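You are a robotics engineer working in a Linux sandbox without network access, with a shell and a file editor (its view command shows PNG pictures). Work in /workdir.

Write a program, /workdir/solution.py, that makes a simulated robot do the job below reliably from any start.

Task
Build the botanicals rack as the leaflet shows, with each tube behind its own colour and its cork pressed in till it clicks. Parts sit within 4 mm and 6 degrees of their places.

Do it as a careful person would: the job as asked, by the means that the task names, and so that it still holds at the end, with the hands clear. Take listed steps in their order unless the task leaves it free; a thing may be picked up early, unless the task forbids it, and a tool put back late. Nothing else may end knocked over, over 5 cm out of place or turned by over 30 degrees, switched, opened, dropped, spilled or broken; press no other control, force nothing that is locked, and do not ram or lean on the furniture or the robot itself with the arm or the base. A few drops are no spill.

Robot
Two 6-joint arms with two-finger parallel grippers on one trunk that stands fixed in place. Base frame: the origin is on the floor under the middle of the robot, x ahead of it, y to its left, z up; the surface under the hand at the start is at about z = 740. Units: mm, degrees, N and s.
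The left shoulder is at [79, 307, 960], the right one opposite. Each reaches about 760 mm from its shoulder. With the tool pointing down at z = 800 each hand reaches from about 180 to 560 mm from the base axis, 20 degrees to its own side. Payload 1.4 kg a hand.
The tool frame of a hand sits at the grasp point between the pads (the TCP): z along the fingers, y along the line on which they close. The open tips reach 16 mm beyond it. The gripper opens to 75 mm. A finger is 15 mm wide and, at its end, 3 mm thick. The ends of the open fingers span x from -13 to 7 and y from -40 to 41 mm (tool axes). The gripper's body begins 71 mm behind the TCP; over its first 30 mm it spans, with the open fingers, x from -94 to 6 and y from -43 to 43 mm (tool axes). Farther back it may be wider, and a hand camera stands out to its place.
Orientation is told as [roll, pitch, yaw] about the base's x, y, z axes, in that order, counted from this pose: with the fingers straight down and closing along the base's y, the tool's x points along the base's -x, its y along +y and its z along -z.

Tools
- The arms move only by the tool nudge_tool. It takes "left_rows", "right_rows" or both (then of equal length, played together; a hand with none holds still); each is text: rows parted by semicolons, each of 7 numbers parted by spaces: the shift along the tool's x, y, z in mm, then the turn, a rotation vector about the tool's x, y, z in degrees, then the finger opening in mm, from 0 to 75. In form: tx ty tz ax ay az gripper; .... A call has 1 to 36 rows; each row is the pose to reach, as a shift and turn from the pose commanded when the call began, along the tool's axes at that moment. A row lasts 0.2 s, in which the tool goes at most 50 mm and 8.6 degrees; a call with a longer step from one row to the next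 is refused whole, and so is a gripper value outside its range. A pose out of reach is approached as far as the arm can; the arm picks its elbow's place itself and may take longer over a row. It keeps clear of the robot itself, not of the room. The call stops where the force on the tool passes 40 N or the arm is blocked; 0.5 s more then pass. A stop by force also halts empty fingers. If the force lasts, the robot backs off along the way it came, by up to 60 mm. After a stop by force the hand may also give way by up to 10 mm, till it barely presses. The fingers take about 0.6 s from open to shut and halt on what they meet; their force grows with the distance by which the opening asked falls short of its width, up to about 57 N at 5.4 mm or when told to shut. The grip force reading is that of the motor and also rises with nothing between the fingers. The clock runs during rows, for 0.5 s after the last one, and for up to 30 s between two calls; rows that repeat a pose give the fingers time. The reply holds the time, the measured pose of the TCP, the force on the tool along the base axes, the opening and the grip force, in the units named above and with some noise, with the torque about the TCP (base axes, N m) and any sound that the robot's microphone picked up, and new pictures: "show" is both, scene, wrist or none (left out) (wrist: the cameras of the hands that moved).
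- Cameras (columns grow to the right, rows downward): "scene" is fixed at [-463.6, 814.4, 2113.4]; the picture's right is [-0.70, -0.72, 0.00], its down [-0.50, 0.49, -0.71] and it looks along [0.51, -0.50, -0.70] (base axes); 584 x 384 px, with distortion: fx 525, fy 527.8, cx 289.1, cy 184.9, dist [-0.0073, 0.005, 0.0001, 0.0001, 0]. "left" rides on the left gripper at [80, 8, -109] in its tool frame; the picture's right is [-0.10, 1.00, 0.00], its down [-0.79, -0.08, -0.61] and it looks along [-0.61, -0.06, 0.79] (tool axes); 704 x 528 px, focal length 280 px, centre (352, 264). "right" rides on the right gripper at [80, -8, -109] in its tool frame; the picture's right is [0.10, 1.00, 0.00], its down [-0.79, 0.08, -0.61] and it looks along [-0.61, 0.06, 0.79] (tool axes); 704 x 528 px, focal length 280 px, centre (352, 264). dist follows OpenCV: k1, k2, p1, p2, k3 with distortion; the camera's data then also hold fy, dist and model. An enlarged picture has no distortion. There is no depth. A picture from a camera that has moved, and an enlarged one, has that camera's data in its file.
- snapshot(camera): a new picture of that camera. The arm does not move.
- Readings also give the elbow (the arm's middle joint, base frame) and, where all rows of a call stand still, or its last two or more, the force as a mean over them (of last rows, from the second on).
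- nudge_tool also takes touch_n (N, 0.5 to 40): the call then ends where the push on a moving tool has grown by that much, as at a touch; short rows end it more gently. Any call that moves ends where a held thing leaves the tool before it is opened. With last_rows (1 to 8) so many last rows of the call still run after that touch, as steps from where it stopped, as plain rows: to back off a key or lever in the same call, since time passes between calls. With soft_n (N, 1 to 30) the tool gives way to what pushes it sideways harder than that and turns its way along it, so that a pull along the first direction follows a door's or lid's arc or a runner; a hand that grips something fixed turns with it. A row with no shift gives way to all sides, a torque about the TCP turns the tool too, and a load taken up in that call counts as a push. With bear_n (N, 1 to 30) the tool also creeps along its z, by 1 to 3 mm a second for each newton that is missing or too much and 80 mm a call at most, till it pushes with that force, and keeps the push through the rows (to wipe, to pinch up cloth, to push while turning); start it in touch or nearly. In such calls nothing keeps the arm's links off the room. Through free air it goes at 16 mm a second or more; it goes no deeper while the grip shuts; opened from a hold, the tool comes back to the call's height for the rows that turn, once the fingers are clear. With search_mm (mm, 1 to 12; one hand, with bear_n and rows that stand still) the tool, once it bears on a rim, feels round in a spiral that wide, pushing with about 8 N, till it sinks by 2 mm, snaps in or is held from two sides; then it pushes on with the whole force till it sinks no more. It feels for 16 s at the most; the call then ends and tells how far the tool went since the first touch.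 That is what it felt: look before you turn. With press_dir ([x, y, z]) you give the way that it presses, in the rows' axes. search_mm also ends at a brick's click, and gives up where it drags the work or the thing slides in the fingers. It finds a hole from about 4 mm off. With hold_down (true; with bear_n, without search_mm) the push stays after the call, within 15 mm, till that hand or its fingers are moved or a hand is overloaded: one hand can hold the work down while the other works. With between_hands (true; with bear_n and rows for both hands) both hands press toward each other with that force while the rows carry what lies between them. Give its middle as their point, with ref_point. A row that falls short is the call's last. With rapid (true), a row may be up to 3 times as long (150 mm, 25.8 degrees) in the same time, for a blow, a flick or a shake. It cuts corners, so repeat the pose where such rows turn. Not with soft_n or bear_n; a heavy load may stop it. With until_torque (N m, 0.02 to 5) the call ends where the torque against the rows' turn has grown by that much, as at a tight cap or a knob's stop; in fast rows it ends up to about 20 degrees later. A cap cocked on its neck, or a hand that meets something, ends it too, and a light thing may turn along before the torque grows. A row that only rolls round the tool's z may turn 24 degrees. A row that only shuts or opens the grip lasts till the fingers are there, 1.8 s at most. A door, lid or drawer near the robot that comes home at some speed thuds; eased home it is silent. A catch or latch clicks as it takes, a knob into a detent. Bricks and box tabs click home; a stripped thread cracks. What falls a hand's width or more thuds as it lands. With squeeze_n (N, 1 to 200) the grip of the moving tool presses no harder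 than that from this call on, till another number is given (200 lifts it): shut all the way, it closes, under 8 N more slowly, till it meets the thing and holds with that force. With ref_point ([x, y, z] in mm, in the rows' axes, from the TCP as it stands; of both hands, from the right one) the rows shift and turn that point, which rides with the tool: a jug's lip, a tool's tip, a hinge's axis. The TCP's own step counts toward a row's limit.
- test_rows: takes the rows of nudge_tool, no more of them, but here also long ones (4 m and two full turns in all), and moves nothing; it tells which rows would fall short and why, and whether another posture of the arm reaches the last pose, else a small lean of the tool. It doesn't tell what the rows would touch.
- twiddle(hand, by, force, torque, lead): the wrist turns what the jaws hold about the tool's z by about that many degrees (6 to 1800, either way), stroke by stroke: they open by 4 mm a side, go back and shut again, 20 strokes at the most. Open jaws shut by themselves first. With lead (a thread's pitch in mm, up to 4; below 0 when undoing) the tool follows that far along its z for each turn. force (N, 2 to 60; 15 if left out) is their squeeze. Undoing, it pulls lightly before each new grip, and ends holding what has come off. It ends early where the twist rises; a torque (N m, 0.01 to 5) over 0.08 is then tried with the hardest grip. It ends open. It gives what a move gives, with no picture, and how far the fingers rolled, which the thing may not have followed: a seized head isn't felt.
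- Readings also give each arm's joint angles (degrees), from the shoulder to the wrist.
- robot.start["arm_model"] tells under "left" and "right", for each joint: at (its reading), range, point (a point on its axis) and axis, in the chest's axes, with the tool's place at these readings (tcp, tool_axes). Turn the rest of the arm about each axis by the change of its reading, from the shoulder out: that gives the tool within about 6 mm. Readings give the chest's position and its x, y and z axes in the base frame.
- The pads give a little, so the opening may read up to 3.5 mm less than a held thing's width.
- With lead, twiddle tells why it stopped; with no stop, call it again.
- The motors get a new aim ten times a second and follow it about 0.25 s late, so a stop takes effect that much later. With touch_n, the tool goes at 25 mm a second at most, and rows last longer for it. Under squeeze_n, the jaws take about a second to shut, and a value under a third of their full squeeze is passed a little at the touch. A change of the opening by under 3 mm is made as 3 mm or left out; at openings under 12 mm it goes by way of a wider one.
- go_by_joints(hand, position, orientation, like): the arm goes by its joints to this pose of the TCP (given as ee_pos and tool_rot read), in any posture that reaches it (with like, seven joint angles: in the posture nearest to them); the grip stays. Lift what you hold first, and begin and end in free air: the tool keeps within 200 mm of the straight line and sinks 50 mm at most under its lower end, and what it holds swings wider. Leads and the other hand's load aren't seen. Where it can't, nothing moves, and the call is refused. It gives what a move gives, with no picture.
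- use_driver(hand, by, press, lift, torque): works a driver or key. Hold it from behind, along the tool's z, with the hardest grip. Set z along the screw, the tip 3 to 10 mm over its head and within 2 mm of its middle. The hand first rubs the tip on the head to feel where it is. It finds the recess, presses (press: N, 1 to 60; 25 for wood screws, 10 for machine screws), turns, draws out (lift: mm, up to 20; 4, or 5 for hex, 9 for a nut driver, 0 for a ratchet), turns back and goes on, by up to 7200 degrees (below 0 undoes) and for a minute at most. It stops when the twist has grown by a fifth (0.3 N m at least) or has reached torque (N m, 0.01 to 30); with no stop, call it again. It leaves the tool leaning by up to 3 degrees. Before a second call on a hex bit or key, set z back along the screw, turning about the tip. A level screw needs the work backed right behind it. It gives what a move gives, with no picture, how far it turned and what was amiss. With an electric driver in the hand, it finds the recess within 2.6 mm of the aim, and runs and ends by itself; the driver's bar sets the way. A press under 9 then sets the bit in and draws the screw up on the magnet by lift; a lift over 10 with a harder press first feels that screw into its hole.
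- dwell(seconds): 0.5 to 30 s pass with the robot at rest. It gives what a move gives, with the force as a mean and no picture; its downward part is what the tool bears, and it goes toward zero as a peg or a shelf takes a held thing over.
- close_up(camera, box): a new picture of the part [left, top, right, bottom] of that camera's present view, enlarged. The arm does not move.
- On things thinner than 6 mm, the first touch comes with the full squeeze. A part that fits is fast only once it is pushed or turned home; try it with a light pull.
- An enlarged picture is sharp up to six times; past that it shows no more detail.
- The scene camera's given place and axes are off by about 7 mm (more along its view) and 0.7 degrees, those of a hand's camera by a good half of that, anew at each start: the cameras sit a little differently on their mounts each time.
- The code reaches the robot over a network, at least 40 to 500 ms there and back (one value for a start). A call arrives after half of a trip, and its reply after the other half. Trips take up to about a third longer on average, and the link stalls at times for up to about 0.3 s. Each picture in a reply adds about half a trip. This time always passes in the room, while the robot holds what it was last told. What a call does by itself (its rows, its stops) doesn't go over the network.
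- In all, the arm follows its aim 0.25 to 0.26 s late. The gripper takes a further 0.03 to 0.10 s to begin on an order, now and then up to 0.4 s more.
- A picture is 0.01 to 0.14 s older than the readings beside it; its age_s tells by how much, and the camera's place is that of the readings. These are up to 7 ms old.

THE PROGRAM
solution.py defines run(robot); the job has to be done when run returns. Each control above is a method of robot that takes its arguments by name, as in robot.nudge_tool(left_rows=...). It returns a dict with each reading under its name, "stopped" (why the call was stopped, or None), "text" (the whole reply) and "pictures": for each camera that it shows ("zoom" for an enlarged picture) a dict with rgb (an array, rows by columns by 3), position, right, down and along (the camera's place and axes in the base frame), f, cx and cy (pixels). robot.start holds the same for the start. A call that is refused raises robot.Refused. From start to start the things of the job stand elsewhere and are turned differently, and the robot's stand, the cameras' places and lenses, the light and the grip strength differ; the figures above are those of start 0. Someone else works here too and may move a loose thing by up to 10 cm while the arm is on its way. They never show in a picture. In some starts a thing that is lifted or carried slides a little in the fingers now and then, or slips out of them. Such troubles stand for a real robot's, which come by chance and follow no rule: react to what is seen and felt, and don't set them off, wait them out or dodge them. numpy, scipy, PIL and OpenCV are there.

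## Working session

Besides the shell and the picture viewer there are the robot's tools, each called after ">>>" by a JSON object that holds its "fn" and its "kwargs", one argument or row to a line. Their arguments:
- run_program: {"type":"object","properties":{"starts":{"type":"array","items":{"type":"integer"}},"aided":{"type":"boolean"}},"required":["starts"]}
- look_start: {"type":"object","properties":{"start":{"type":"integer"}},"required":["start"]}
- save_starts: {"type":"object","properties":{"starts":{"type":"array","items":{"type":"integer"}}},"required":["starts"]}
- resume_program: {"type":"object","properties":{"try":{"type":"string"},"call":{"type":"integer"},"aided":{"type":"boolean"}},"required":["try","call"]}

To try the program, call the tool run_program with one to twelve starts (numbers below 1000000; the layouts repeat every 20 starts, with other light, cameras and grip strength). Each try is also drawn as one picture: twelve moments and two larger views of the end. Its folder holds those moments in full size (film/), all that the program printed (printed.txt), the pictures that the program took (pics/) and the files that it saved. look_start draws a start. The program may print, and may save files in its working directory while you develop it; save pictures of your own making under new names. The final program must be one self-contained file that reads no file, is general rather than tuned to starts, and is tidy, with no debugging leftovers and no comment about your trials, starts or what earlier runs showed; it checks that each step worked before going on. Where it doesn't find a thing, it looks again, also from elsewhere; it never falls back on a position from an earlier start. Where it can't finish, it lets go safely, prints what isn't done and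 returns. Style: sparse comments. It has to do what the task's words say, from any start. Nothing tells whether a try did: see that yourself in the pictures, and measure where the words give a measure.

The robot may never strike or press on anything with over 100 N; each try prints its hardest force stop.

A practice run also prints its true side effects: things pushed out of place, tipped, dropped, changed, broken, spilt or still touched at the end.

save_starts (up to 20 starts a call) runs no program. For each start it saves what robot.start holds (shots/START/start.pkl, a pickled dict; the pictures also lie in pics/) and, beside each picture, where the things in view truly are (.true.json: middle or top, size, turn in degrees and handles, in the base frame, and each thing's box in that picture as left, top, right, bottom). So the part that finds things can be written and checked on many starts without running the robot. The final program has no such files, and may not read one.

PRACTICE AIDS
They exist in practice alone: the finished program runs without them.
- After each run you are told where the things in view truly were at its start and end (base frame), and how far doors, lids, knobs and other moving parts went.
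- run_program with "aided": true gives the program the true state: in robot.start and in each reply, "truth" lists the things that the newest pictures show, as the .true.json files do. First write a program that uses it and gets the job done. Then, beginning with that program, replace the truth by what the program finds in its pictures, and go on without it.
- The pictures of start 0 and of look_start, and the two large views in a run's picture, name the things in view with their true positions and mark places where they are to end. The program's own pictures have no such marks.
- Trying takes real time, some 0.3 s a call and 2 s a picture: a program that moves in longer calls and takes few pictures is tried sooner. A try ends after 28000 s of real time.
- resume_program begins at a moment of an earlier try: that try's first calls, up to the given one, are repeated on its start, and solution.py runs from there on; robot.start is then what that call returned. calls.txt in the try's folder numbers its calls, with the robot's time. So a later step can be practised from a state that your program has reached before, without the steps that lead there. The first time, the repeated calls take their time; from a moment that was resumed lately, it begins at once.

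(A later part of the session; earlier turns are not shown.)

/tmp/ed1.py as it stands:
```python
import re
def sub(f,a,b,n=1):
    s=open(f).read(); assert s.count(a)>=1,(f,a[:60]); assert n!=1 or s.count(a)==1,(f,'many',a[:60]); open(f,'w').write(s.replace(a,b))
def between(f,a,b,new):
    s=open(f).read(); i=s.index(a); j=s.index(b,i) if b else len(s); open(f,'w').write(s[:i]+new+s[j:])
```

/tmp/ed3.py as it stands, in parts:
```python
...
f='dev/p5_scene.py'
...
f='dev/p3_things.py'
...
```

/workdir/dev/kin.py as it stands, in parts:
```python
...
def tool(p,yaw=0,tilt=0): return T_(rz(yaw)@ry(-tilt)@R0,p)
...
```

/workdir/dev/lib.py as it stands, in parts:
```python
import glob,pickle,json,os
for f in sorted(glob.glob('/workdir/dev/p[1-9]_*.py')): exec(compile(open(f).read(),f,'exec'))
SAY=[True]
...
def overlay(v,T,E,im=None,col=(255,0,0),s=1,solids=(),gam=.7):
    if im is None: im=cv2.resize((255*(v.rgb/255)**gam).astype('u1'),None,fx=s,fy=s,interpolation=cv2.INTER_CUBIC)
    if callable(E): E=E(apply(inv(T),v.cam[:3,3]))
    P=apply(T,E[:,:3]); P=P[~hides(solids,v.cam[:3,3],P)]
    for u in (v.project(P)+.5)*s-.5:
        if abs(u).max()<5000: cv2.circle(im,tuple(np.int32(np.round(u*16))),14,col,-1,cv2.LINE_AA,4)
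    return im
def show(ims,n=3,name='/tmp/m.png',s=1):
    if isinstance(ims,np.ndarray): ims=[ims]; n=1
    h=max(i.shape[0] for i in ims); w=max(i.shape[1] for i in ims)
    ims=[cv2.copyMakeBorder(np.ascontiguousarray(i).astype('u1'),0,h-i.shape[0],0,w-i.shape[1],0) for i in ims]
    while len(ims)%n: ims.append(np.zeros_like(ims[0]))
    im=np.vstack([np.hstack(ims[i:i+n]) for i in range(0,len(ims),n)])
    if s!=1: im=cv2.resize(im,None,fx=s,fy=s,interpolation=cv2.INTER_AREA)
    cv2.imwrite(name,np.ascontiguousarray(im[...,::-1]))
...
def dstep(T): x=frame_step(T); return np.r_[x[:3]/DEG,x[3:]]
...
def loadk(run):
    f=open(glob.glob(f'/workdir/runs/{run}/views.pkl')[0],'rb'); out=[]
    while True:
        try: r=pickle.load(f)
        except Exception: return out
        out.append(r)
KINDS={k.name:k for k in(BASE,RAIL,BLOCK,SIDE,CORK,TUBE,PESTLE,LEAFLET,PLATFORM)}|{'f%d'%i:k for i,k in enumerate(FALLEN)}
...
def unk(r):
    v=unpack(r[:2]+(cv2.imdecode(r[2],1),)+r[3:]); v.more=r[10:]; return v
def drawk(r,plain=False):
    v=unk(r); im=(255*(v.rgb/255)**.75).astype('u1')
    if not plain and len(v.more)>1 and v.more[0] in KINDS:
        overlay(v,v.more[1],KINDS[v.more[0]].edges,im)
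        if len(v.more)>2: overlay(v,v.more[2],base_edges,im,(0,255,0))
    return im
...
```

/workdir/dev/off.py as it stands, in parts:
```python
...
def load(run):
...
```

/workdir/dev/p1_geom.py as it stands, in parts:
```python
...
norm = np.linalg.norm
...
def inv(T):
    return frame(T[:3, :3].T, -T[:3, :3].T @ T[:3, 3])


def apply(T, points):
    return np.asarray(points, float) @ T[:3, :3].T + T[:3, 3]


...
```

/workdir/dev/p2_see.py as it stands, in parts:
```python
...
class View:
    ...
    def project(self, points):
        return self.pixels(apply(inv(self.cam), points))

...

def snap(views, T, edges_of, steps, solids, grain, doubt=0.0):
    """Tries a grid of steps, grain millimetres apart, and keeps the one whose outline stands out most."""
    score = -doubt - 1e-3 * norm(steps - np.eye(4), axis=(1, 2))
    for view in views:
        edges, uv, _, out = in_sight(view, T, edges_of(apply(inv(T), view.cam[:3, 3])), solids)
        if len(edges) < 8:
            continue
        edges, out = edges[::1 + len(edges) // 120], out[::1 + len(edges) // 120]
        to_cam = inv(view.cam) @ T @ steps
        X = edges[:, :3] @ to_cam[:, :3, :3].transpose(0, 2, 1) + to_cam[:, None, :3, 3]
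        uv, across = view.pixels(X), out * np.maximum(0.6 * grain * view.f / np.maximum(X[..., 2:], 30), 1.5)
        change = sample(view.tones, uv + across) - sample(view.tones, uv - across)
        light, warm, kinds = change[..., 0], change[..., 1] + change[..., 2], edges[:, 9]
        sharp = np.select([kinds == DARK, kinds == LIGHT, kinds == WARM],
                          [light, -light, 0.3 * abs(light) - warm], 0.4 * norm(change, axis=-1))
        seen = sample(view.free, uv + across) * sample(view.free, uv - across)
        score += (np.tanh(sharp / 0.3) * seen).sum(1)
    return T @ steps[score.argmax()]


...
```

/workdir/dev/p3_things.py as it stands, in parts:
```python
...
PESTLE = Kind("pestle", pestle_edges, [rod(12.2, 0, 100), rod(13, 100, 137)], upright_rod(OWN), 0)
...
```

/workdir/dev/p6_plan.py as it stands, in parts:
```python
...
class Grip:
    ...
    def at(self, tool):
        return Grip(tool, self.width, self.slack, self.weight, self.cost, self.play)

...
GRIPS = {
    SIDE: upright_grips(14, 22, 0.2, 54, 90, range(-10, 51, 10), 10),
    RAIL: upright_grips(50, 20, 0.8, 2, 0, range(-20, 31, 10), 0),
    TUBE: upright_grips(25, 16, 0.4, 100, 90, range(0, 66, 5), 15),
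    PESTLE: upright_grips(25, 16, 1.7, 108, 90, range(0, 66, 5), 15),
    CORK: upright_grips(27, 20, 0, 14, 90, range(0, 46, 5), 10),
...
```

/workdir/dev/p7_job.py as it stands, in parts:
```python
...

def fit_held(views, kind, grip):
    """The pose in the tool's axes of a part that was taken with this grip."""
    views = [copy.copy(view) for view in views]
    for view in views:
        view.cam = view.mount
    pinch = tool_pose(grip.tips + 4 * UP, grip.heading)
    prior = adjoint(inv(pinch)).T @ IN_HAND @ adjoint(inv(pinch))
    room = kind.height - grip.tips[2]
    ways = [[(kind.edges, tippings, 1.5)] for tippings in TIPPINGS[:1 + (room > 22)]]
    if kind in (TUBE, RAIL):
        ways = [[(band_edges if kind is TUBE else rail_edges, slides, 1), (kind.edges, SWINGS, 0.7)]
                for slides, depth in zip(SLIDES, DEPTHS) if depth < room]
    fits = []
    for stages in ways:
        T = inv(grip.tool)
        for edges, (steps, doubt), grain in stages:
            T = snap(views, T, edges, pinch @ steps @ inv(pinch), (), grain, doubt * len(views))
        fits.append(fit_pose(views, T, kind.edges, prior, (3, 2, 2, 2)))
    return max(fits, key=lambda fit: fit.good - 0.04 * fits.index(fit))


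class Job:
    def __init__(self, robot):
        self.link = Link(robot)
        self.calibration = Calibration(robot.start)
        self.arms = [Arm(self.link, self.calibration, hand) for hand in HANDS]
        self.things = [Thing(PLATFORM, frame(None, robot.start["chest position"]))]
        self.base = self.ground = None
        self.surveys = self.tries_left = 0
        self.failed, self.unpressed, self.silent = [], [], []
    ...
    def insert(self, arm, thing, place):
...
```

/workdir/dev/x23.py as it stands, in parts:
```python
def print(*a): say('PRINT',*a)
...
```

>>> {"fn": "run_program", "kwargs": {
  "starts": [162,163,164,165,166,167,168,169,171,158],
  "aided": true
}}

```text
start 162: the program ran to its end; ended at 1325 s after 813 calls; force stops 0; side effects: none; picture: runs/042_start162/film.png
truly, at the start (base frame, mm): slate rack base middle [478.0, 29.0, 752.0], turned 71.0 degrees; rack side middle [315.0, 246.0, 786.0], turned -109.0 degrees; rack side middle [361.0, 323.0, 786.0], turned -79.0 degrees; holed rail middle [322.0, -136.0, 746.0], turned -93.0 degrees; juniper tube middle [546.0, -268.0, 807.0], turned -109.0 degrees; coriander tube middle [507.0, -197.0, 807.0], turned -109.0 degrees; pink pepper tube middle [527.0, -320.0, 807.0], turned -109.0 degrees; lemon peel tube middle [471.0, -300.0, 807.0], turned -109.0 degrees; cardamom tube middle [489.0, -248.0, 807.0], turned -109.0 degrees; pestle middle [564.0, -217.0, 813.0], turned -109.0 degrees; cork middle [435.0, 241.0, 753.0], turned -91.0 degrees; cork middle [445.0, 298.0, 753.0], turned -75.0 degrees; cork middle [459.0, 423.0, 753.0], turned 177.0 degrees; cork middle [575.0, 306.0, 753.0], turned -56.0 degrees; cork middle [522.0, 286.0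, 753.0], turned -110.0 degrees; curing dish middle [372.0, -735.0, 758.0], turned -90.0 degrees
truly, at the end (base frame, mm): slate rack base middle [478.0, 29.0, 752.0], turned 71.0 degrees; rack side middle [522.0, 162.0, 796.0], turned -109.0 degrees; rack side middle [433.0, -103.0, 796.0], turned -109.0 degrees; holed rail middle [477.0, 29.0, 832.0], turned -109.0 degrees; juniper tube middle [444.0, -70.0, 812.0], turned -47.0 degrees; coriander tube middle [458.0, -30.0, 812.0], turned -88.0 degrees; pink pepper tube middle [470.0, 10.0, 812.0], turned -68.0 degrees; lemon peel tube middle [485.0, 49.0, 812.0], turned -65.0 degrees; cardamom tube middle [497.0, 88.0, 812.0], turned -62.0 degrees; pestle middle [423.0, 158.0, 808.0], turned -65.0 degrees; cork middle [497.0, 88.0, 876.0], turned -108.0 degrees; cork middle [444.0, -70.0, 876.0], turned -124.0 degrees; cork middle [485.0, 49.0, 876.0], turned 128.0 degrees; cork middle [458.0, -30.0, 876.0], turned -93.0 degrees; cork middle [470.0, 10.0, 876.0], turned -148.0 degrees; filling block middle [517.0, -258.0, 758.0], turned -109.0 degrees
Trouble: the white does not go in
Trouble: no clear way for the hand
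Trouble: no clear way for the hand
Trouble: no clear way for the hand
Trouble: no clear way for the hand
Trouble: no clear way for the hand
Trouble: no clear way for the hand
Trouble: no clear way for the hand
Trouble: no clear way for the hand
Trouble: no clear way for the hand
Trouble: no clear way for the hand
Trouble: no clear way for the hand
Trouble: no clear way for the hand
Trouble: no clear way for the hand
Trouble: no clear way for the hand
Trouble: no clear way for the hand
Trouble: no clear way for the hand
Trouble: no clear way for the hand
Trouble: no clear way for the hand
Trouble: no clear way for the hand
Trouble: no clear way for the hand
Trouble: no clear way for the hand
Not in place: white

start 163: the program ran to its end; ended at 1288 s after 756 calls; force stops 0; side effects: none; picture: runs/042_start163/film.png
truly, at the start (base frame, mm): slate rack base middle [424.0, -121.0, 752.0], turned 89.0 degrees; rack side middle [235.0, 138.0, 786.0], turned -94.0 degrees; rack side middle [248.0, 189.0, 786.0], turned -95.0 degrees; holed rail middle [273.0, -135.0, 746.0], turned 71.0 degrees; juniper tube middle [479.0, -459.0, 807.0], turned -84.0 degrees; coriander tube middle [413.0, -411.0, 807.0], turned -84.0 degrees; pink pepper tube middle [484.0, -514.0, 807.0], turned -84.0 degrees; lemon peel tube middle [424.0, -520.0, 807.0], turned -84.0 degrees; cardamom tube middle [419.0, -465.0, 807.0], turned -84.0 degrees; pestle middle [473.0, -405.0, 813.0], turned -84.0 degrees; cork middle [301.0, 73.0, 753.0], turned -150.0 degrees; cork middle [358.0, 104.0, 753.0], turned -114.0 degrees; cork middle [322.0, 236.0, 753.0], turned -92.0 degrees; cork middle [531.0, 114.0, 753.0], turned -105.0 degrees; cork middle [425.0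, 181.0, 753.0], turned -89.0 degrees; filling block middle [449.0, -462.0, 758.0], turned -84.0 degrees
truly, at the end (base frame, mm): slate rack base middle [424.0, -121.0, 752.0], turned 89.0 degrees; rack side middle [420.0, -261.0, 796.0], turned -92.0 degrees; rack side middle [427.0, 19.0, 796.0], turned -91.0 degrees; holed rail middle [423.0, -120.0, 832.0], turned 88.0 degrees; juniper tube middle [421.0, -226.0, 812.0], turned -31.0 degrees; coriander tube middle [422.0, -184.0, 812.0], turned -50.0 degrees; pink pepper tube middle [423.0, -142.0, 812.0], turned -42.0 degrees; lemon peel tube middle [424.0, -99.0, 812.0], turned -32.0 degrees; cardamom tube middle [425.0, -57.0, 812.0], turned -22.0 degrees; pestle middle [427.0, -17.0, 818.0], turned -81.0 degrees; cork middle [421.0, -226.0, 876.0], turned 159.0 degrees; cork middle [422.0, -184.0, 876.0], turned -167.0 degrees; cork middle [424.0, -99.0, 876.0], turned -33.0 degrees; cork middle [425.0, -57.0, 876.0], turned -74.0 degrees; cork middle [423.0, -142.0, 876.0], turned -130.0 degrees; filling block middle [449.0, -462.0, 758.0], turned -84.0 degrees
Trouble: the cork is not where it was

start 164: the program ran to its end; ended at 1693 s after 889 calls; force stops 0; side effects: none; picture: runs/042_start164/film.png
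truly, at the start (base frame, mm): slate rack base middle [413.0, -100.0, 752.0], turned -70.0 degrees; rack side middle [350.0, 120.0, 786.0], turned -131.0 degrees; rack side middle [267.0, 159.0, 786.0], turned -104.0 degrees; holed rail middle [259.0, -154.0, 746.0], turned -89.0 degrees; juniper tube middle [453.0, -392.0, 807.0], turned -83.0 degrees; coriander tube middle [387.0, -345.0, 807.0], turned -83.0 degrees; pink pepper tube middle [460.0, -446.0, 807.0], turned -83.0 degrees; lemon peel tube middle [401.0, -454.0, 807.0], turned -83.0 degrees; cardamom tube middle [394.0, -399.0, 807.0], turned -83.0 degrees; pestle middle [446.0, -337.0, 813.0], turned -83.0 degrees; cork middle [525.0, 171.0, 753.0], turned -64.0 degrees; cork middle [332.0, 186.0, 753.0], turned -61.0 degrees; cork middle [381.0, 281.0, 753.0], turned -88.0 degrees; cork middle [432.0, 207.0, 753.0], turned -101.0 degrees; cork middle [480.0, 277.0, 753.0], turned 9.0 degrees; filling block middle [424.0, -396.0, 758.0], turned -83.0 degrees
truly, at the end (base frame, mm): slate rack base middle [413.0, -100.0, 752.0], turned -70.0 degrees; rack side middle [365.0, 32.0, 796.0], turned -70.0 degrees; rack side middle [460.0, -232.0, 796.0], turned 110.0 degrees; holed rail middle [412.0, -100.0, 832.0], turned 110.0 degrees; juniper tube middle [376.0, -1.0, 812.0], turned -40.0 degrees; coriander tube middle [390.0, -41.0, 812.0], turned -34.0 degrees; pink pepper tube middle [405.0, -81.0, 812.0], turned -30.0 degrees; lemon peel tube middle [420.0, -121.0, 812.0], turned -21.0 degrees; cardamom tube middle [435.0, -160.0, 813.0], turned -56.0 degrees; pestle middle [447.0, -199.0, 818.0], turned -40.0 degrees; cork middle [376.0, -1.0, 876.0], turned -23.0 degrees; cork middle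 [434.0, -159.0, 876.0], turned -100.0 degrees; cork middle [390.0, -41.0, 876.0], turned -136.0 degrees; cork middle [405.0, -81.0, 876.0], turned -139.0 degrees; cork middle [420.0, -121.0, 876.0], turned -45.0 degrees; filling block middle [423.0, -396.0, 758.0], turned -83.0 degrees
Trouble: the rail has slipped
Trouble: the green has slipped

start 165: the program ran to its end; ended at 1278 s after 808 calls; force stops 0; side effects: none; picture: runs/042_start165/film.png
truly, at the start (base frame, mm): slate rack base middle [465.0, 38.0, 752.0], turned -84.0 degrees; rack side middle [412.0, 266.0, 786.0], turned -88.0 degrees; rack side middle [316.0, 324.0, 786.0], turned -83.0 degrees; holed rail middle [326.0, 18.0, 746.0], turned -80.0 degrees; juniper tube middle [430.0, -278.0, 807.0], turned -99.0 degrees; coriander tube middle [380.0, -214.0, 807.0], turned -99.0 degrees; pink pepper tube middle [421.0, -332.0, 807.0], turned -99.0 degrees; lemon peel tube middle [362.0, -322.0, 807.0], turned -99.0 degrees; cardamom tube middle [371.0, -268.0, 807.0], turned -99.0 degrees; pestle middle [439.0, -223.0, 813.0], turned -99.0 degrees; cork middle [470.0, 236.0, 753.0], turned -84.0 degrees; cork middle [576.0, 238.0, 753.0], turned -77.0 degrees; cork middle [497.0, 383.0, 753.0], turned -97.0 degrees; cork middle [613.0, 155.0, 753.0], turned -103.0 degrees; cork middle [523.0, 275.0, 753.0], turned -58.0 degrees; filling block middle [401.0, -273.0, 758.0], turned -99.0 degrees
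truly, at the end (base frame, mm): slate rack base middle [464.0, 38.0, 752.0], turned -84.0 degrees; rack side middle [451.0, 177.0, 796.0], turned -84.0 degrees; rack side middle [478.0, -101.0, 796.0], turned -84.0 degrees; holed rail middle [465.0, 38.0, 832.0], turned -84.0 degrees; juniper tube middle [455.0, 143.0, 812.0], turned -131.0 degrees; coriander tube middle [458.0, 101.0, 812.0], turned -14.0 degrees; pink pepper tube middle [462.0, 59.0, 812.0], turned -26.0 degrees; lemon peel tube middle [466.0, 18.0, 812.0], turned -117.0 degrees; cardamom tube middle [470.0, -24.0, 812.0], turned -41.0 degrees; pestle middle [475.0, -68.0, 818.0], turned -34.0 degrees; cork middle [458.0, 101.0, 876.0], turned -7.0 degrees; cork middle [462.0, 59.0, 876.0], turned -103.0 degrees; cork middle [470.0, -24.0, 876.0], turned -140.0 degrees; cork middle [455.0, 143.0, 876.0], turned -85.0 degrees; cork middle [466.0, 18.0, 876.0], turned -93.0 degrees; filling block middle [401.0, -273.0, 758.0], turned -99.0 degrees

start 166: the program ran to its end; ended at 1601 s after 824 calls; force stops 0; side effects: none; picture: runs/042_start166/film.png
truly, at the start (base frame, mm): slate rack base middle [494.0, -12.0, 752.0], turned -122.0 degrees; rack side middle [357.0, 220.0, 786.0], turned -79.0 degrees; rack side middle [404.0, 295.0, 786.0], turned -66.0 degrees; holed rail middle [322.0, 11.0, 746.0], turned 92.0 degrees; juniper tube middle [447.0, -360.0, 807.0], turned -91.0 degrees; coriander tube middle [389.0, -304.0, 807.0], turned -91.0 degrees; pink pepper tube middle [446.0, -415.0, 807.0], turned -91.0 degrees; lemon peel tube middle [386.0, -414.0, 807.0], turned -91.0 degrees; cardamom tube middle [387.0, -359.0, 807.0], turned -91.0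 degrees; pestle middle [449.0, -305.0, 813.0], turned -91.0 degrees; cork middle [428.0, 194.0, 753.0], turned -99.0 degrees; cork middle [476.0, 227.0, 753.0], turned -95.0 degrees; cork middle [600.0, 361.0, 753.0], turned -42.0 degrees; cork middle [566.0, 218.0, 753.0], turned -91.0 degrees; cork middle [544.0, 337.0, 753.0], turned -95.0 degrees; filling block middle [417.0, -359.0, 758.0], turned -91.0 degrees
truly, at the end (base frame, mm): slate rack base middle [493.0, -12.0, 752.0], turned -122.0 degrees; rack side middle [567.0, 107.0, 796.0], turned -122.0 degrees; rack side middle [419.0, -131.0, 796.0], turned -121.0 degrees; holed rail middle [493.0, -13.0, 832.0], turned 58.0 degrees; juniper tube middle [550.0, 77.0, 812.0], turned -63.0 degrees; coriander tube middle [526.0, 42.0, 812.0], turned 8.0 degrees; pink pepper tube middle [504.0, 6.0, 812.0], turned -31.0 degrees; lemon peel tube middle [482.0, -29.0, 812.0], turned -50.0 degrees; cardamom tube middle [460.0, -65.0, 812.0], turned -51.0 degrees; pestle middle [438.0, -103.0, 818.0], turned -63.0 degrees; cork middle [504.0, 6.0, 876.0], turned -110.0 degrees; cork middle [460.0, -65.0, 876.0], turned -126.0 degrees; cork middle [526.0, 42.0, 876.0], turned -84.0 degrees; cork middle [482.0, -29.0, 876.0], turned -122.0 degrees; cork middle [550.0, 77.0, 876.0], turned -118.0 degrees; filling block middle [417.0, -359.0, 758.0], turned -91.0 degrees
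Trouble: the right arm was stopped on its way: stopped in row 6 (right hand): the held thing left the tool; the commanded pose is now the measured one

start 167: the program ran to its end; ended at 1394 s after 780 calls; force stops 0; side effects: none; picture: runs/042_start167/film.png
truly, at the start (base frame, mm): slate rack base middle [366.0, -41.0, 752.0], turned -95.0 degrees; rack side middle [253.0, 161.0, 786.0], turned -108.0 degrees; rack side middle [305.0, 266.0, 786.0], turned -67.0 degrees; holed rail middle [231.0, -35.0, 746.0], turned -94.0 degrees; juniper tube middle [360.0, -322.0, 807.0], turned -54.0 degrees; coriander tube middle [279.0, -312.0, 807.0], turned -54.0 degrees; pink pepper tube middle [392.0, -367.0, 807.0], turned -54.0 degrees; lemon peel tube middle [343.0, -402.0, 807.0], turned -54.0 degrees; cardamom tube middle [311.0, -357.0, 807.0], turned -54.0 degrees; pestle middle [327.0, -277.0, 813.0], turned -54.0 degrees; cork middle [319.0, 210.0, 753.0], turned -85.0 degrees; cork middle [401.0, 174.0, 753.0], turned -107.0 degrees; cork middle [376.0, 345.0, 753.0], turned -109.0 degrees; cork middle [481.0, 259.0, 753.0], turned 129.0 degrees; cork middle [316.0, 155.0, 753.0], turned -96.0 degrees; filling block middle [335.0, -339.0, 758.0], turned -54.0 degrees
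truly, at the end (base frame, mm): slate rack base middle [366.0, -41.0, 752.0], turned -95.0 degrees; rack side middle [355.0, -180.0, 796.0], turned -94.0 degrees; rack side middle [377.0, 99.0, 796.0], turned -95.0 degrees; holed rail middle [366.0, -41.0, 832.0], turned -94.0 degrees; juniper tube middle [374.0, 65.0, 812.0], turned 13.0 degrees; coriander tube middle [370.0, 22.0, 812.0], turned -95.0 degrees; pink pepper tube middle [367.0, -20.0, 812.0], turned 25.0 degrees; lemon peel tube middle [365.0, -61.0, 812.0], turned -16.0 degrees; cardamom tube middle [361.0, -103.0, 812.0], turned -26.0 degrees; pestle middle [358.0, -147.0, 818.0], turned 16.0 degrees; cork middle [370.0, 22.0, 876.0], turned -110.0 degrees; cork middle [367.0, -20.0, 876.0], turned -143.0 degrees; cork middle [365.0, -61.0, 876.0], turned -175.0 degrees; cork middle [361.0, -103.0, 876.0], turned 84.0 degrees; cork middle [374.0, 65.0, 876.0], turned -82.0 degrees; filling block middle [335.0, -339.0, 758.0], turned -54.0 degrees

start 168: the program ran to its end; ended at 1319 s after 772 calls; force stops 0; side effects: none; picture: runs/042_start168/film.png
truly, at the start (base frame, mm): slate rack base middle [482.0, -58.0, 752.0], turned -92.0 degrees; rack side middle [345.0, 181.0, 786.0], turned -116.0 degrees; rack side middle [329.0, 243.0, 786.0], turned -96.0 degrees; holed rail middle [343.0, -44.0, 746.0], turned -95.0 degrees; juniper tube middle [414.0, -353.0, 807.0], turned -83.0 degrees; coriander tube middle [348.0, -306.0, 807.0], turned -83.0 degrees; pink pepper tube middle [421.0, -408.0, 807.0], turned -83.0 degrees; lemon peel tube middle [361.0, -415.0, 807.0], turned -83.0 degrees; cardamom tube middle [355.0, -360.0, 807.0], turned -83.0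 degrees; pestle middle [408.0, -299.0, 813.0], turned -83.0 degrees; cork middle [403.0, 173.0, 753.0], turned -89.0 degrees; cork middle [440.0, 225.0, 753.0], turned -74.0 degrees; cork middle [445.0, 352.0, 753.0], turned -120.0 degrees; cork middle [476.0, 163.0, 753.0], turned -100.0 degrees; cork middle [540.0, 184.0, 753.0], turned -101.0 degrees; filling block middle [384.0, -357.0, 758.0], turned -83.0 degrees
truly, at the end (base frame, mm): slate rack base middle [482.0, -58.0, 752.0], turned -92.0 degrees; rack side middle [486.0, 82.0, 796.0], turned -92.0 degrees; rack side middle [477.0, -198.0, 796.0], turned 88.0 degrees; holed rail middle [481.0, -57.0, 832.0], turned -92.0 degrees; juniper tube middle [485.0, 47.0, 812.0], turned -71.0 degrees; coriander tube middle [484.0, 6.0, 812.0], turned 19.0 degrees; pink pepper tube middle [482.0, -36.0, 812.0], turned -40.0 degrees; lemon peel tube middle [481.0, -79.0, 812.0], turned -19.0 degrees; cardamom tube middle [480.0, -120.0, 813.0], turned -52.0 degrees; pestle middle [477.0, -163.0, 818.0], turned -61.0 degrees; cork middle [480.0, -120.0, 876.0], turned -120.0 degrees; cork middle [482.0, -36.0, 876.0], turned -105.0 degrees; cork middle [484.0, 6.0, 876.0], turned -161.0 degrees; cork middle [485.0, 47.0, 876.0], turned -133.0 degrees; cork middle [481.0, -79.0, 876.0], turned -132.0 degrees; filling block middle [384.0, -357.0, 758.0], turned -83.0 degrees

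start 169: the program ran to its end; ended at 1336 s after 784 calls; force stops 0; side effects: none; picture: runs/042_start169/film.png
truly, at the start (base frame, mm): slate rack base middle [500.0, 30.0, 752.0], turned 74.0 degrees; rack side middle [380.0, 263.0, 786.0], turned -58.0 degrees; rack side middle [393.0, 314.0, 786.0], turned -77.0 degrees; holed rail middle [335.0, -46.0, 746.0], turned -89.0 degrees; juniper tube middle [491.0, -270.0, 807.0], turned -114.0 degrees; coriander tube middle [459.0, -195.0, 807.0], turned -114.0 degrees; pink pepper tube middle [468.0, -320.0, 807.0], turned -114.0 degrees; lemon peel tube middle [413.0, -295.0, 807.0], turned -114.0 degrees; cardamom tube middle [436.0, -245.0, 807.0], turned -114.0 degrees; pestle middle [513.0, -219.0, 813.0], turned -114.0 degrees; cork middle [377.0, 187.0, 753.0], turned 12.0 degrees; cork middle [459.0, 259.0, 753.0], turned -91.0 degrees; cork middle [504.0, 401.0, 753.0], turned -98.0 degrees; cork middle [607.0, 273.0, 753.0], turned -91.0 degrees; cork middle [560.0, 362.0, 753.0], turned -59.0 degrees; filling block middle [463.0, -257.0, 758.0], turned -114.0 degrees
truly, at the end (base frame, mm): slate rack base middle [500.0, 30.0, 752.0], turned 74.0 degrees; rack side middle [462.0, -105.0, 796.0], turned -106.0 degrees; rack side middle [538.0, 165.0, 796.0], turned -106.0 degrees; holed rail middle [499.0, 30.0, 832.0], turned -106.0 degrees; juniper tube middle [472.0, -71.0, 812.0], turned -89.0 degrees; coriander tube middle [482.0, -30.0, 812.0], turned -96.0 degrees; pink pepper tube middle [494.0, 11.0, 812.0], turned -75.0 degrees; lemon peel tube middle [505.0, 51.0, 812.0], turned -126.0 degrees; cardamom tube middle [516.0, 91.0, 812.0], turned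 -34.0 degrees; pestle middle [528.0, 131.0, 818.0], turned -96.0 degrees; cork middle [505.0, 51.0, 876.0], turned 5.0 degrees; cork middle [516.0, 91.0, 876.0], turned -106.0 degrees; cork middle [494.0, 11.0, 876.0], turned -142.0 degrees; cork middle [482.0, -30.0, 876.0], turned -127.0 degrees; cork middle [472.0, -71.0, 876.0], turned -115.0 degrees; filling block middle [463.0, -257.0, 758.0], turned -114.0 degrees

start 171: the program ran to its end; ended at 1381 s after 839 calls; force stops 0; side effects: none; picture: runs/042_start171/film.png
truly, at the start (base frame, mm): slate rack base middle [460.0, -34.0, 752.0], turned -81.0 degrees; rack side middle [324.0, 231.0, 786.0], turned -63.0 degrees; rack side middle [331.0, 283.0, 786.0], turned -94.0 degrees; holed rail middle [317.0, 7.0, 746.0], turned 87.0 degrees; juniper tube middle [435.0, -358.0, 807.0], turned -98.0 degrees; coriander tube middle [383.0, -295.0, 807.0], turned -98.0 degrees; pink pepper tube middle [427.0, -412.0, 807.0], turned -98.0 degrees; lemon peel tube middle [368.0, -404.0, 807.0], turned -98.0 degrees; cardamom tube middle [375.0, -350.0, 807.0], turned -98.0 degrees; pestle middle [442.0, -303.0, 813.0], turned -98.0 degrees; cork middle [583.0, 146.0, 753.0], turned 92.0 degrees; cork middle [606.0, 240.0, 753.0], turned -51.0 degrees; cork middle [394.0, 248.0, 753.0], turned -93.0 degrees; cork middle [474.0, 183.0, 753.0], turned -41.0 degrees; cork middle [442.0, 290.0, 753.0], turned -171.0 degrees; filling block middle [405.0, -354.0, 758.0], turned -98.0 degrees
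truly, at the end (base frame, mm): slate rack base middle [460.0, -34.0, 752.0], turned -81.0 degrees; rack side middle [481.0, -172.0, 796.0], turned -81.0 degrees; rack side middle [437.0, 104.0, 796.0], turned -81.0 degrees; holed rail middle [459.0, -33.0, 832.0], turned 99.0 degrees; juniper tube middle [443.0, 70.0, 812.0], turned -62.0 degrees; coriander tube middle [450.0, 28.0, 813.0], turned -30.0 degrees; pink pepper tube middle [456.0, -13.0, 812.0], turned -40.0 degrees; lemon peel tube middle [463.0, -54.0, 812.0], turned -53.0 degrees; cardamom tube middle [470.0, -95.0, 812.0], turned -61.0 degrees; pestle middle [477.0, -137.0, 818.0], turned -71.0 degrees; cork middle [443.0, 70.0, 876.0], turned 74.0 degrees; cork middle [450.0, 28.0, 876.0], turned -72.0 degrees; cork middle [470.0, -95.0, 876.0], turned -125.0 degrees; cork middle [456.0, -13.0, 876.0], turned -2.0 degrees; cork middle [463.0, -54.0, 876.0], turned 146.0 degrees; filling block middle [405.0, -354.0, 758.0], turned -98.0 degrees
Trouble: the cork is not where it was

start 158: the program ran to its end; ended at 1345 s after 780 calls; force stops 0; side effects: none; picture: runs/042_start158/film.png
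truly, at the start (base frame, mm): slate rack base middle [520.0, -49.0, 752.0], turned 91.0 degrees; rack side middle [294.0, 178.0, 786.0], turned -117.0 degrees; rack side middle [341.0, 315.0, 786.0], turned -61.0 degrees; holed rail middle [340.0, -57.0, 746.0], turned 78.0 degrees; juniper tube middle [456.0, -338.0, 807.0], turned -86.0 degrees; coriander tube middle [392.0, -288.0, 807.0], turned -86.0 degrees; pink pepper tube middle [460.0, -393.0, 807.0], turned -86.0 degrees; lemon peel tube middle [401.0, -398.0, 807.0], turned -86.0 degrees; cardamom tube middle [396.0, -343.0, 807.0], turned -86.0 degrees; pestle middle [452.0, -283.0, 813.0], turned -86.0 degrees; cork middle [527.0, 169.0, 753.0], turned -149.0 degrees; cork middle [378.0, 183.0, 753.0], turned -117.0 degrees; cork middle [402.0, 264.0, 753.0], turned -84.0 degrees; cork middle [585.0, 222.0, 753.0], turned -55.0 degrees; cork middle [479.0, 255.0, 753.0], turned -122.0 degrees; filling block middle [426.0, -340.0, 758.0], turned -86.0 degrees
truly, at the end (base frame, mm): slate rack base middle [520.0, -49.0, 752.0], turned 91.0 degrees; rack side middle [523.0, -189.0, 796.0], turned 91.0 degrees; rack side middle [516.0, 91.0, 796.0], turned -89.0 degrees; holed rail middle [519.0, -48.0, 832.0], turned 91.0 degrees; juniper tube middle [523.0, -154.0, 812.0], turned -61.0 degrees; coriander tube middle [521.0, -111.0, 812.0], turned -70.0 degrees; pink pepper tube middle [520.0, -69.0, 812.0], turned -47.0 degrees; lemon peel tube middle [518.0, -27.0, 812.0], turned -40.0 degrees; cardamom tube middle [517.0, 14.0, 812.0], turned 13.0 degrees; pestle middle [516.0, 56.0, 818.0], turned -49.0 degrees; cork middle [520.0, -69.0, 876.0], turned -167.0 degrees; cork middle [523.0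, -154.0, 876.0], turned -157.0 degrees; cork middle [517.0, 14.0, 876.0], turned -153.0 degrees; cork middle [521.0, -111.0, 876.0], turned -85.0 degrees; cork middle [518.0, -27.0, 876.0], turned -151.0 degrees; filling block middle [426.0, -340.0, 758.0], turned -86.0 degrees
```

```bash
cd /workdir; cp -r dev /tmp/dev_bak_042; L=runs/042_start162/log.txt; n=$(grep -n "PLAN white" $L | head -1 | cut -d: -f1); tail -n +$n $L | grep "PLAN\|TROUBLE\|grasp\|GRIPPED\|SLIP\|OPEN\|  held\|lifted\|  at \|blocked\|CAUGHT\|creep\|^CK\|  lean" | cut -c1-100 | awk '/no clear/{exit} {print}';  tail -n +$n $L | grep "feel" | cut -c8-90 | awk 'NR%3==1' | head -24
```

```text
PLAN white right 60.00 14.97
grasp miss [0.0 -0.5 -0.2] 24.70
   GRIPPED white [4.7 18.5 -5.2] z 819.06 w 24.70
  lifted 0.68 71 [-0.3 -0.2 -0.0 0.5 -1.2 -25.1]
TROUBLE regrip white
   lean [-0.6 0.1 -5.0] 2.89
   lean [-1.8 0.3 -6.0] 2.89
   lean [-2.4 0.1 -6.1] 2.17
OPEN white [0.2 0.2] [0.4 0.1 0.2]
grasp miss [1.0 0.8 -0.3] 24.70
   GRIPPED white [2.5 18.3 -6.6] z 820.53 w 24.70
  held 0.57 70 1 [1.7 -0.3 -0.0 0.6 3.4 0.6]
  at 36 [1.7 -1.3 -0.0 2.1 3.6 121.6]
  held 0.57 138 2 [1.5 -0.3 -0.0 0.7 2.9 0.6]
  at 20 [0.9 -1.0 0.2 -0.5 -0.1 110.3]
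  held 0.72 72 1 [-0.5 -0.5 -0.0 1.3 -1.5 -19.3]
  at 9 [-2.1 -0.2 -0.1 1.4 -3.8 79.9]
   creep [1.4 -3.8 79.9] [-0.2 0.1 0.2] [-2.1 -0.2 -0.1]
   creep [-0.4 -0.9 66.6] [0.5 -0.5 5.1] [-1.5 0.1 -0.1]
   creep [0.4 1.4 57.9] [-0.9 -2.3 5.8] [-0.8 0.2 0.1]
   creep [0.0 0.8 51.0] [0.2 -2.1 4.6] [-0.7 0.2 0.2]
   creep [0.1 0.7 43.2] [-0.1 -2.5 4.5] [-0.3 0.2 0.1]
   creep [0.6 0.9 38.6] [-0.9 -2.6 1.3] [0.0 0.3 -0.0]
   creep [-0.5 0.8 35.0] [-0.9 -2.8 -2.8] [0.2 0.4 0.0]
   SLIP white [4.0 20.7 15.3] z 844.73 w 24.70
   creep [-0.9 -0.5 25.7] [-0.2 -2.0 -1.5] [0.1 0.2 0.1]
   creep [-0.5 -0.6 17.4] [-0.0 -1.7 -1.2] [0.2 0.3 -0.0]
   creep [-1.0 -0.0 15.1] [-0.2 -2.1 -1.8] [0.3 0.4 0.0]
   creep [-0.5 -0.3 12.3] [0.2 -1.9 -2.0] [0.3 0.4 0.0]
   creep [-0.2 -0.5 9.7] [0.3 -1.6 -2.4] [0.3 0.4 0.0]
   creep [-0.7 -0.3 7.8] [0.4 -1.9 -3.4] [0.3 0.4 0.1]
   creep [-0.6 -0.4 3.7] [0.6 -1.9 -2.4] [0.3 0.4 0.1]
   creep [0.1 -0.1 0.3] [0.2 -1.8 -2.0] [0.4 0.3 0.1]
   lean [-2.2 -1.0 -2.1] 5.30
   creep [1.1 -0.5 -5.1] [0.9 -2.2 -2.1] [0.2 -0.0 0.1]
   lean [-3.1 -1.2 -4.1] 3.32
   creep [0.8 -0.3 -8.4] [1.2 -3.1 -4.1] [0.1 -0.1 0.0]
TROUBLE the white does not go in
CK 795 True t 1281.30 cpu 68.82
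```

```bash
cd /workdir && sed -n '/^def pestle_edges/,/^def /p;/^def band_edges/,/^def /p;/^def tube_edges/,/^def /p' dev/p3_things.py | grep -v '^$'; cat > /tmp/t104.py <<'EOF'
import sys; sys.path.insert(0,'/workdir/dev')
from lib import *
out=[]
for d in sorted(glob.glob('/workdir/runs/04[0-2]*/views.pkl')):
    run=d.split('/')[-2]
    for i,r in enumerate(loadk(run)):
        if r[0]=='held' and run!='040_start158': out.append((run,i,r))
for k in ('pestle','side','cork','rail','tube'):
    pickle.dump([o for o in out if o[2][10]==k],open(f'/tmp/held_{k}.pkl','wb'))
P=[o for o in out if o[2][10]=='pestle']; print(len(P))
ims=[]
for run,i,r in P[::5][:12]:
    v=unk(r); im=drawk(r,True); g=GRIPS[PESTLE][0].at(v.more[3]); cv2.putText(im,f'{run[-3:]} {i} t{g.tilt:.0f}',(4,30),0,1,(255,255,0),2); ims.append(im)
show(ims,4,s=.45)
EOF
python3 /tmp/t104.py
```

```text
def band_edges(eye):
    return np.vstack([flanks(12.75, *BAND, eye, ANY, 2), rim(12.75, BAND[0], eye, ANY, True, -1, 18),
                      rim(12.75, BAND[1], eye, LIGHT, True, 1, 22), rim(12.75, BAND[1], eye, ANY, False, 1, 22)])
def tube_edges(eye):
def tube_edges(eye):
    """The glass hardly shows: the band and the contents stand for the tube."""
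    contents = np.vstack([flanks(10.8, 3, BAND[0], eye, ANY, 6), rim(10.8, 1.8, eye, ANY, True, -1, 30)])
    return np.vstack([band_edges(eye), unhidden(contents, eye, rod(12.75, *BAND))])
def pestle_edges(eye):
def pestle_edges(eye):
    return np.vstack([flanks(12.2, 9, 100, eye, ANY, 4), flanks(12.2, 100, 124, eye, ANY, r_high=13),
                      rim(10.8, 0, eye, ANY, True, -1, 22), rim(11, 133, eye, ANY, False, 1, 18)])
def leaflet_edges(eye):
67
```

View /tmp/m.png

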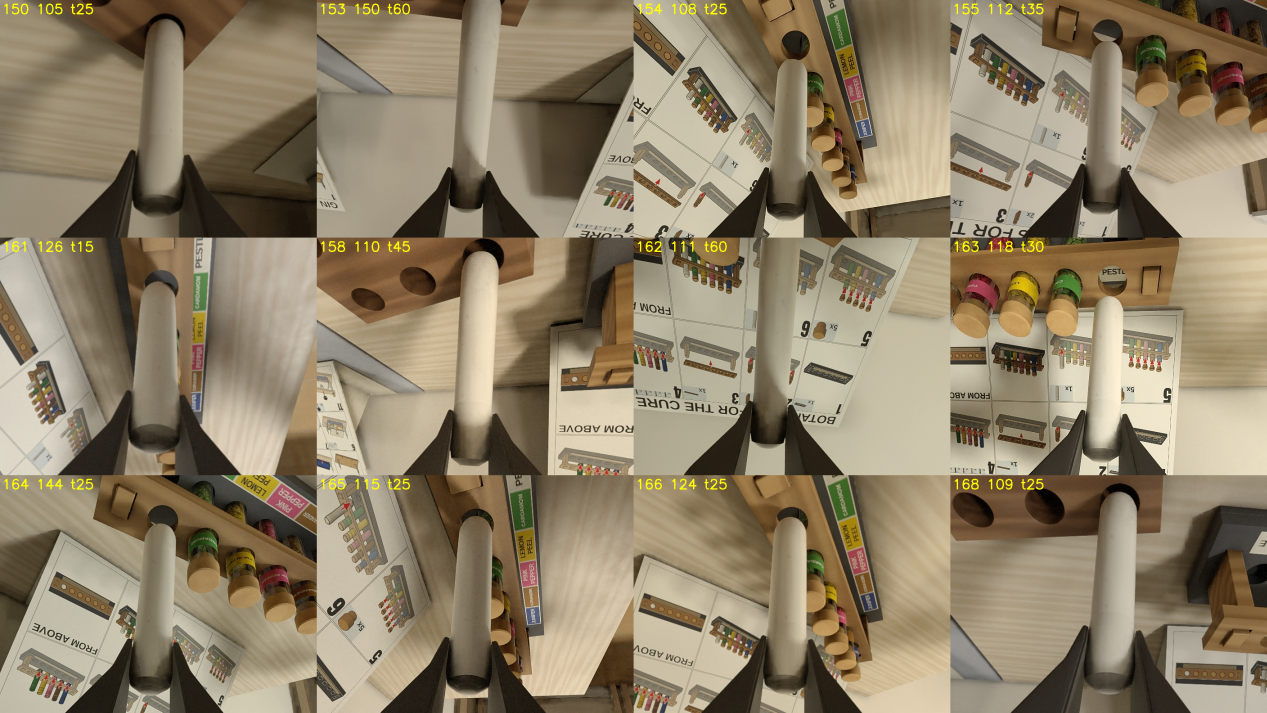

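```bash
cd /workdir && cat > /tmp/e101.py <<'EOF'
import sys; sys.path.insert(0,'/tmp')
from ed1 import *
V='/workdir/dev/p2_see.py'
between(V,"def snap(views,","    for view in views:\n        edges, uv, _, out",'''def contrast(views, T, edges_of, steps, solids, grain):
    """How much the outline stands out after each of the steps from T."""
    score = np.zeros(len(steps))
''')
sub(V,"    return T @ steps[score.argmax()]\n",'''    return score


def snap(views, T, edges_of, steps, solids, grain, doubt=0.0):
    """Tries a grid of steps, grain millimetres apart, and keeps the one whose outline stands out most."""
    score = contrast(views, T, edges_of, steps, solids, grain) - doubt - 1e-3 * norm(steps - np.eye(4), axis=(1, 2))
    return T @ steps[score.argmax()]
''')
EOF
python3 /tmp/e101.py; cat > /tmp/t105.py <<'EOF'
import sys; sys.path.insert(0,'/workdir/dev')
from lib import *
import lib,inspect
src=open('/workdir/dev/p7_job.py').read(); src=src[src.index('def fit_held'):src.index('class Job')]
src=src[:src.rindex('    return max')]+"    return [(f,contrast(views,f.T,kind.edges,np.eye(4)[None],(),1)[0]) for f in fits]\n"
exec(src)
for k in sys.argv[1:]:
    res=[]
    for run,i,r in pickle.load(open(f'/tmp/held_{k}.pkl','rb')):
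        v=unk(r); K=KINDS[k]; g=GRIPS[K][0].at(v.more[3])
        res.append((run,i,round(g.tilt),[(f.good,f.count,c,dstep(g.tool@f.T)) for f,c in fit_held([v],K,g)]))
    pickle.dump(res,open(f'/tmp/res_{k}.pkl','wb'))
EOF
(python3 /tmp/t105.py pestle side rail & python3 /tmp/t105.py tube; wait); cat > /tmp/t106.py <<'EOF'
import pickle,numpy as np
for k in ('pestle','side','rail','tube'):
    R=pickle.load(open(f'/tmp/res_{k}.pkl','rb')); print(k,len(R)); m=[]
    for run,i,t,F in R:
        if len(F)<2: continue
        a=np.argmax([f[0]-.04*j for j,f in enumerate(F)]); b=np.argmax([f[2]-1*j for j,f in enumerate(F)])
        far=[f for f in F[1:] if abs(f[3][5]-F[0][3][5])>3]
        if far: m.append((F[0][0]-max(f[0] for f in far),F[0][2]-max(f[2] for f in far)))
        if abs(F[a][3][5])>4 or abs(F[b][3][5])>4: print(' ',run[-3:],i,t,a,b,' '.join('%.2f/%d/%.0f z%.0f'%(*f[:3],f[3][5]) for f in F[:3]))
    if m: print(' margins',np.percentile(m,[2,5,10,25,50],axis=0).T.round(2).tolist())
EOF
python3 /tmp/t106.py | cut -c1-110 | head -60
```

```text
pestle 67
  150 106 25 0 1 0.65/82/39 z1 0.58/96/44 z-19
  153 110 60 1 0 0.49/80/29 z2 0.56/75/25 z-23
  154 108 25 0 1 0.83/82/48 z-0 0.64/98/53 z-26
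  161 124 15 0 1 0.76/82/53 z1 0.68/95/56 z-18
  162 108 60 1 0 0.60/68/34 z2 0.68/71/35 z-25
  162 113 60 1 0 0.65/65/29 z1 0.72/72/28 z-19
 margins [[-0.07, -0.01, 0.03, 0.14, 0.19], [-3.65, -0.59, -0.38, 3.78, 6.35]]
side 146
  150 16 40 0 1 0.70/86/73 z2 0.63/112/75 z-21
  154 26 30 0 1 0.87/89/61 z-1 0.66/68/65 z-23
  154 29 30 0 1 0.76/88/58 z-1 0.52/83/74 z-19
  161 29 20 0 1 0.91/67/61 z0 0.72/112/74 z-27
  161 30 20 0 1 0.84/86/61 z0 0.75/102/66 z-18
  165 15 10 0 1 0.80/86/66 z0 0.58/116/68 z-33
  166 25 20 0 1 0.84/85/62 z0 0.62/104/70 z-19
  167 16 10 0 1 0.91/85/66 z1 0.71/115/75 z-32
  167 17 10 0 1 0.85/86/68 z1 0.55/102/71 z-19
  169 16 50 0 1 0.89/76/46 z0 0.84/93/48 z-20
  169 24 10 0 1 0.73/70/72 z3 0.64/114/76 z-33
  171 23 10 0 1 0.91/86/69 z0 0.70/115/75 z-35
 margins [[0.06, 0.08, 0.12, 0.19, 0.25], [-8.13, -3.89, -0.38, 3.65, 7.81]]
rail 65
  164 36 0 0 0 0.95/142/44 z-6 0.96/142/44 z-6
  167 32 0 0 0 0.95/129/48 z-5 0.95/129/48 z-5
  167 33 0 0 0 0.95/129/48 z-5 0.95/129/48 z-5
  167 34 0 0 0 0.95/129/48 z-5 0.95/129/48 z-5
 margins [[0.19, 0.19, 0.2, 0.2, 0.31], [10.36, 10.79, 11.5, 13.64, 23.52]]
tube 320
  153 44 40 0 1 0.87/101/60 z-0 0.67/108/62 z-6 0.55/124/28 z-15
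  153 45 40 0 1 0.83/101/61 z-0 0.67/108/63 z-6 0.61/127/26 z-16
  153 46 40 0 1 0.85/102/62 z-0 0.65/109/63 z-6 0.62/126/32 z-16
  153 66 25 1 1 0.81/103/66 z-4 0.92/103/67 z-5 0.63/112/57 z-11
  153 67 25 0 0 0.91/103/72 z-4 0.91/103/72 z-4 0.68/111/58 z-11
  153 68 25 0 0 0.91/102/71 z-4 0.92/102/71 z-5 0.70/110/60 z-10
  154 42 40 0 1 0.85/102/61 z0 0.63/108/69 z-6 0.46/116/64 z-13
  154 43 40 0 1 0.85/102/67 z-0 0.71/108/70 z-6 0.66/124/36 z-14
  176 57 45 0 3 0.38/103/31 z-0 0.28/110/32 z-6 0.26/107/26 z-12
  176 83 35 0 1 0.86/100/68 z0 0.73/111/71 z-8 0.58/117/61 z-14
  165 43 45 0 3 0.69/102/40 z0 0.59/107/45 z-4 0.60/125/28 z-15
  165 44 45 0 1 0.88/100/64 z0 0.70/106/67 z-4 0.67/126/23 z-16
  166 38 45 0 1 0.64/106/51 z-2 0.53/114/53 z-9 0.49/106/46 z-11
  166 40 45 0 1 0.68/104/50 z-2 0.65/114/64 z-9 0.57/116/63 z-10
  167 38 20 2 0 0.60/98/56 z-0 0.52/120/32 z-10 0.77/124/39 z-16
  168 43 35 0 1 0.85/103/65 z0 0.66/111/71 z-7 0.59/124/31 z-14
  171 47 30 0 1 0.87/99/62 z0 0.68/109/64 z-8 0.61/117/60 z-13
 margins [[0.02, 0.06, 0.09, 0.14, 0.2], [-2.8, 0.46, 2.46, 5.18, 8.35]]
```

```bash
cd /workdir && sed -n '/^def rim/,/^def /p;/^def facing/,/^def /p' dev/p*.py | grep -v '^$' | head -20; grep -h "lifted\|regrip" runs/042_start167/log.txt | head -8; sed -i 's/rim(11, 133, eye, ANY, False, 1, 18)/rim(11, 133, eye, ANY, eye[2] < 133, 1, 24)/' dev/p3_things.py; cat > /tmp/t107.py <<'EOF'
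import sys; sys.path.insert(0,'/workdir/dev')
from lib import *
ims=[]
for k,sel in (('pestle',[('162',113),('153',151),('158',110),('154',108)]),('tube',[('167',38)])):
  for run,i,r in pickle.load(open(f'/tmp/held_{k}.pkl','rb')):
    if (run[-3:],i) in sel:
        v=unk(r); K=KINDS[k]; g=GRIPS[K][0].at(v.more[3]); v.cam=v.mount
        f=fit_held([v],K,g); print(run,i,f.good,dstep(g.tool@f.T))
        T=inv(g.tool); im=overlay(v,T,K.edges,s=2); overlay(v,f.T,K.edges,im,(0,255,0),s=2); u=np.int32(v.project(apply(T,[0,0,115]))*2)
        ims.append(im[max(u[1]-260,0):u[1]+160,u[0]-130:u[0]+130])
show(ims,5)
EOF
python3 /tmp/t107.py
```

```text
def facing(r, eye):
    """The span of angles over which an upright cylinder of radius r faces the eye."""
    heading, half = np.arctan2(eye[1], eye[0]), np.arccos(min(r / norm(eye[:2]), 1))
    return heading - half, heading + half
def flanks(r, low, high, eye, kind, pitch=3.0, r_high=None):
def rim(r, z, eye, kind, near, rise, n=10):
    """The near or far part of a cylinder's rim; rise tells whether the cylinder ends upward there."""
    a, b = facing(r, eye)
    a, b = (a, b) if near else (b, a + 2 * np.pi)
    rows = arc(0, 0, z, r, kind, a, b, max(1, round(n * (b - a) / np.pi)), rise)
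    if near == (rise * (eye[2] - z) > 0):
        rows[:, 6:9] = rise * UP
    return rows
def hides(solids, eye, points):
  lifted 0.89 87 [-0.3 0.3 -0.0 -0.5 0.0 -1.0]
  lifted 0.87 75 [0.6 0.1 0.1 0.1 -0.3 1.8]
  lifted 0.99 126 [0.2 0.5 -0.1 -0.6 0.2 -0.2]
  lifted 0.77 124 [0.4 0.6 -0.0 -1.1 1.6 -16.4]
TROUBLE regrip blue
  lifted 0.76 100 [-1.5 -0.0 0.0 -0.1 -3.2 0.4]
  lifted 0.94 98 [-0.2 -0.3 -0.0 0.4 -0.5 0.4]
  lifted 0.71 98 [-1.2 -0.2 0.0 0.4 -2.3 0.5]
040_start153 151 0.625 [-0.22 -0.17  0.   -0.07 -0.59 -1.79]
040_start154 108 0.7586206896551724 [ 0.28 -0.12 -0.    0.17  0.57 -1.22]
042_start158 110 0.7586206896551724 [-0.   -0.22  0.    0.5  -1.19  0.14]
042_start162 113 0.9 [-0.44 -0.61 -0.    1.27 -1.47 -2.67]
042_start167 38 0.7661290322580645 [  0.43   0.6   -0.    -1.06   1.62 -16.37]
```

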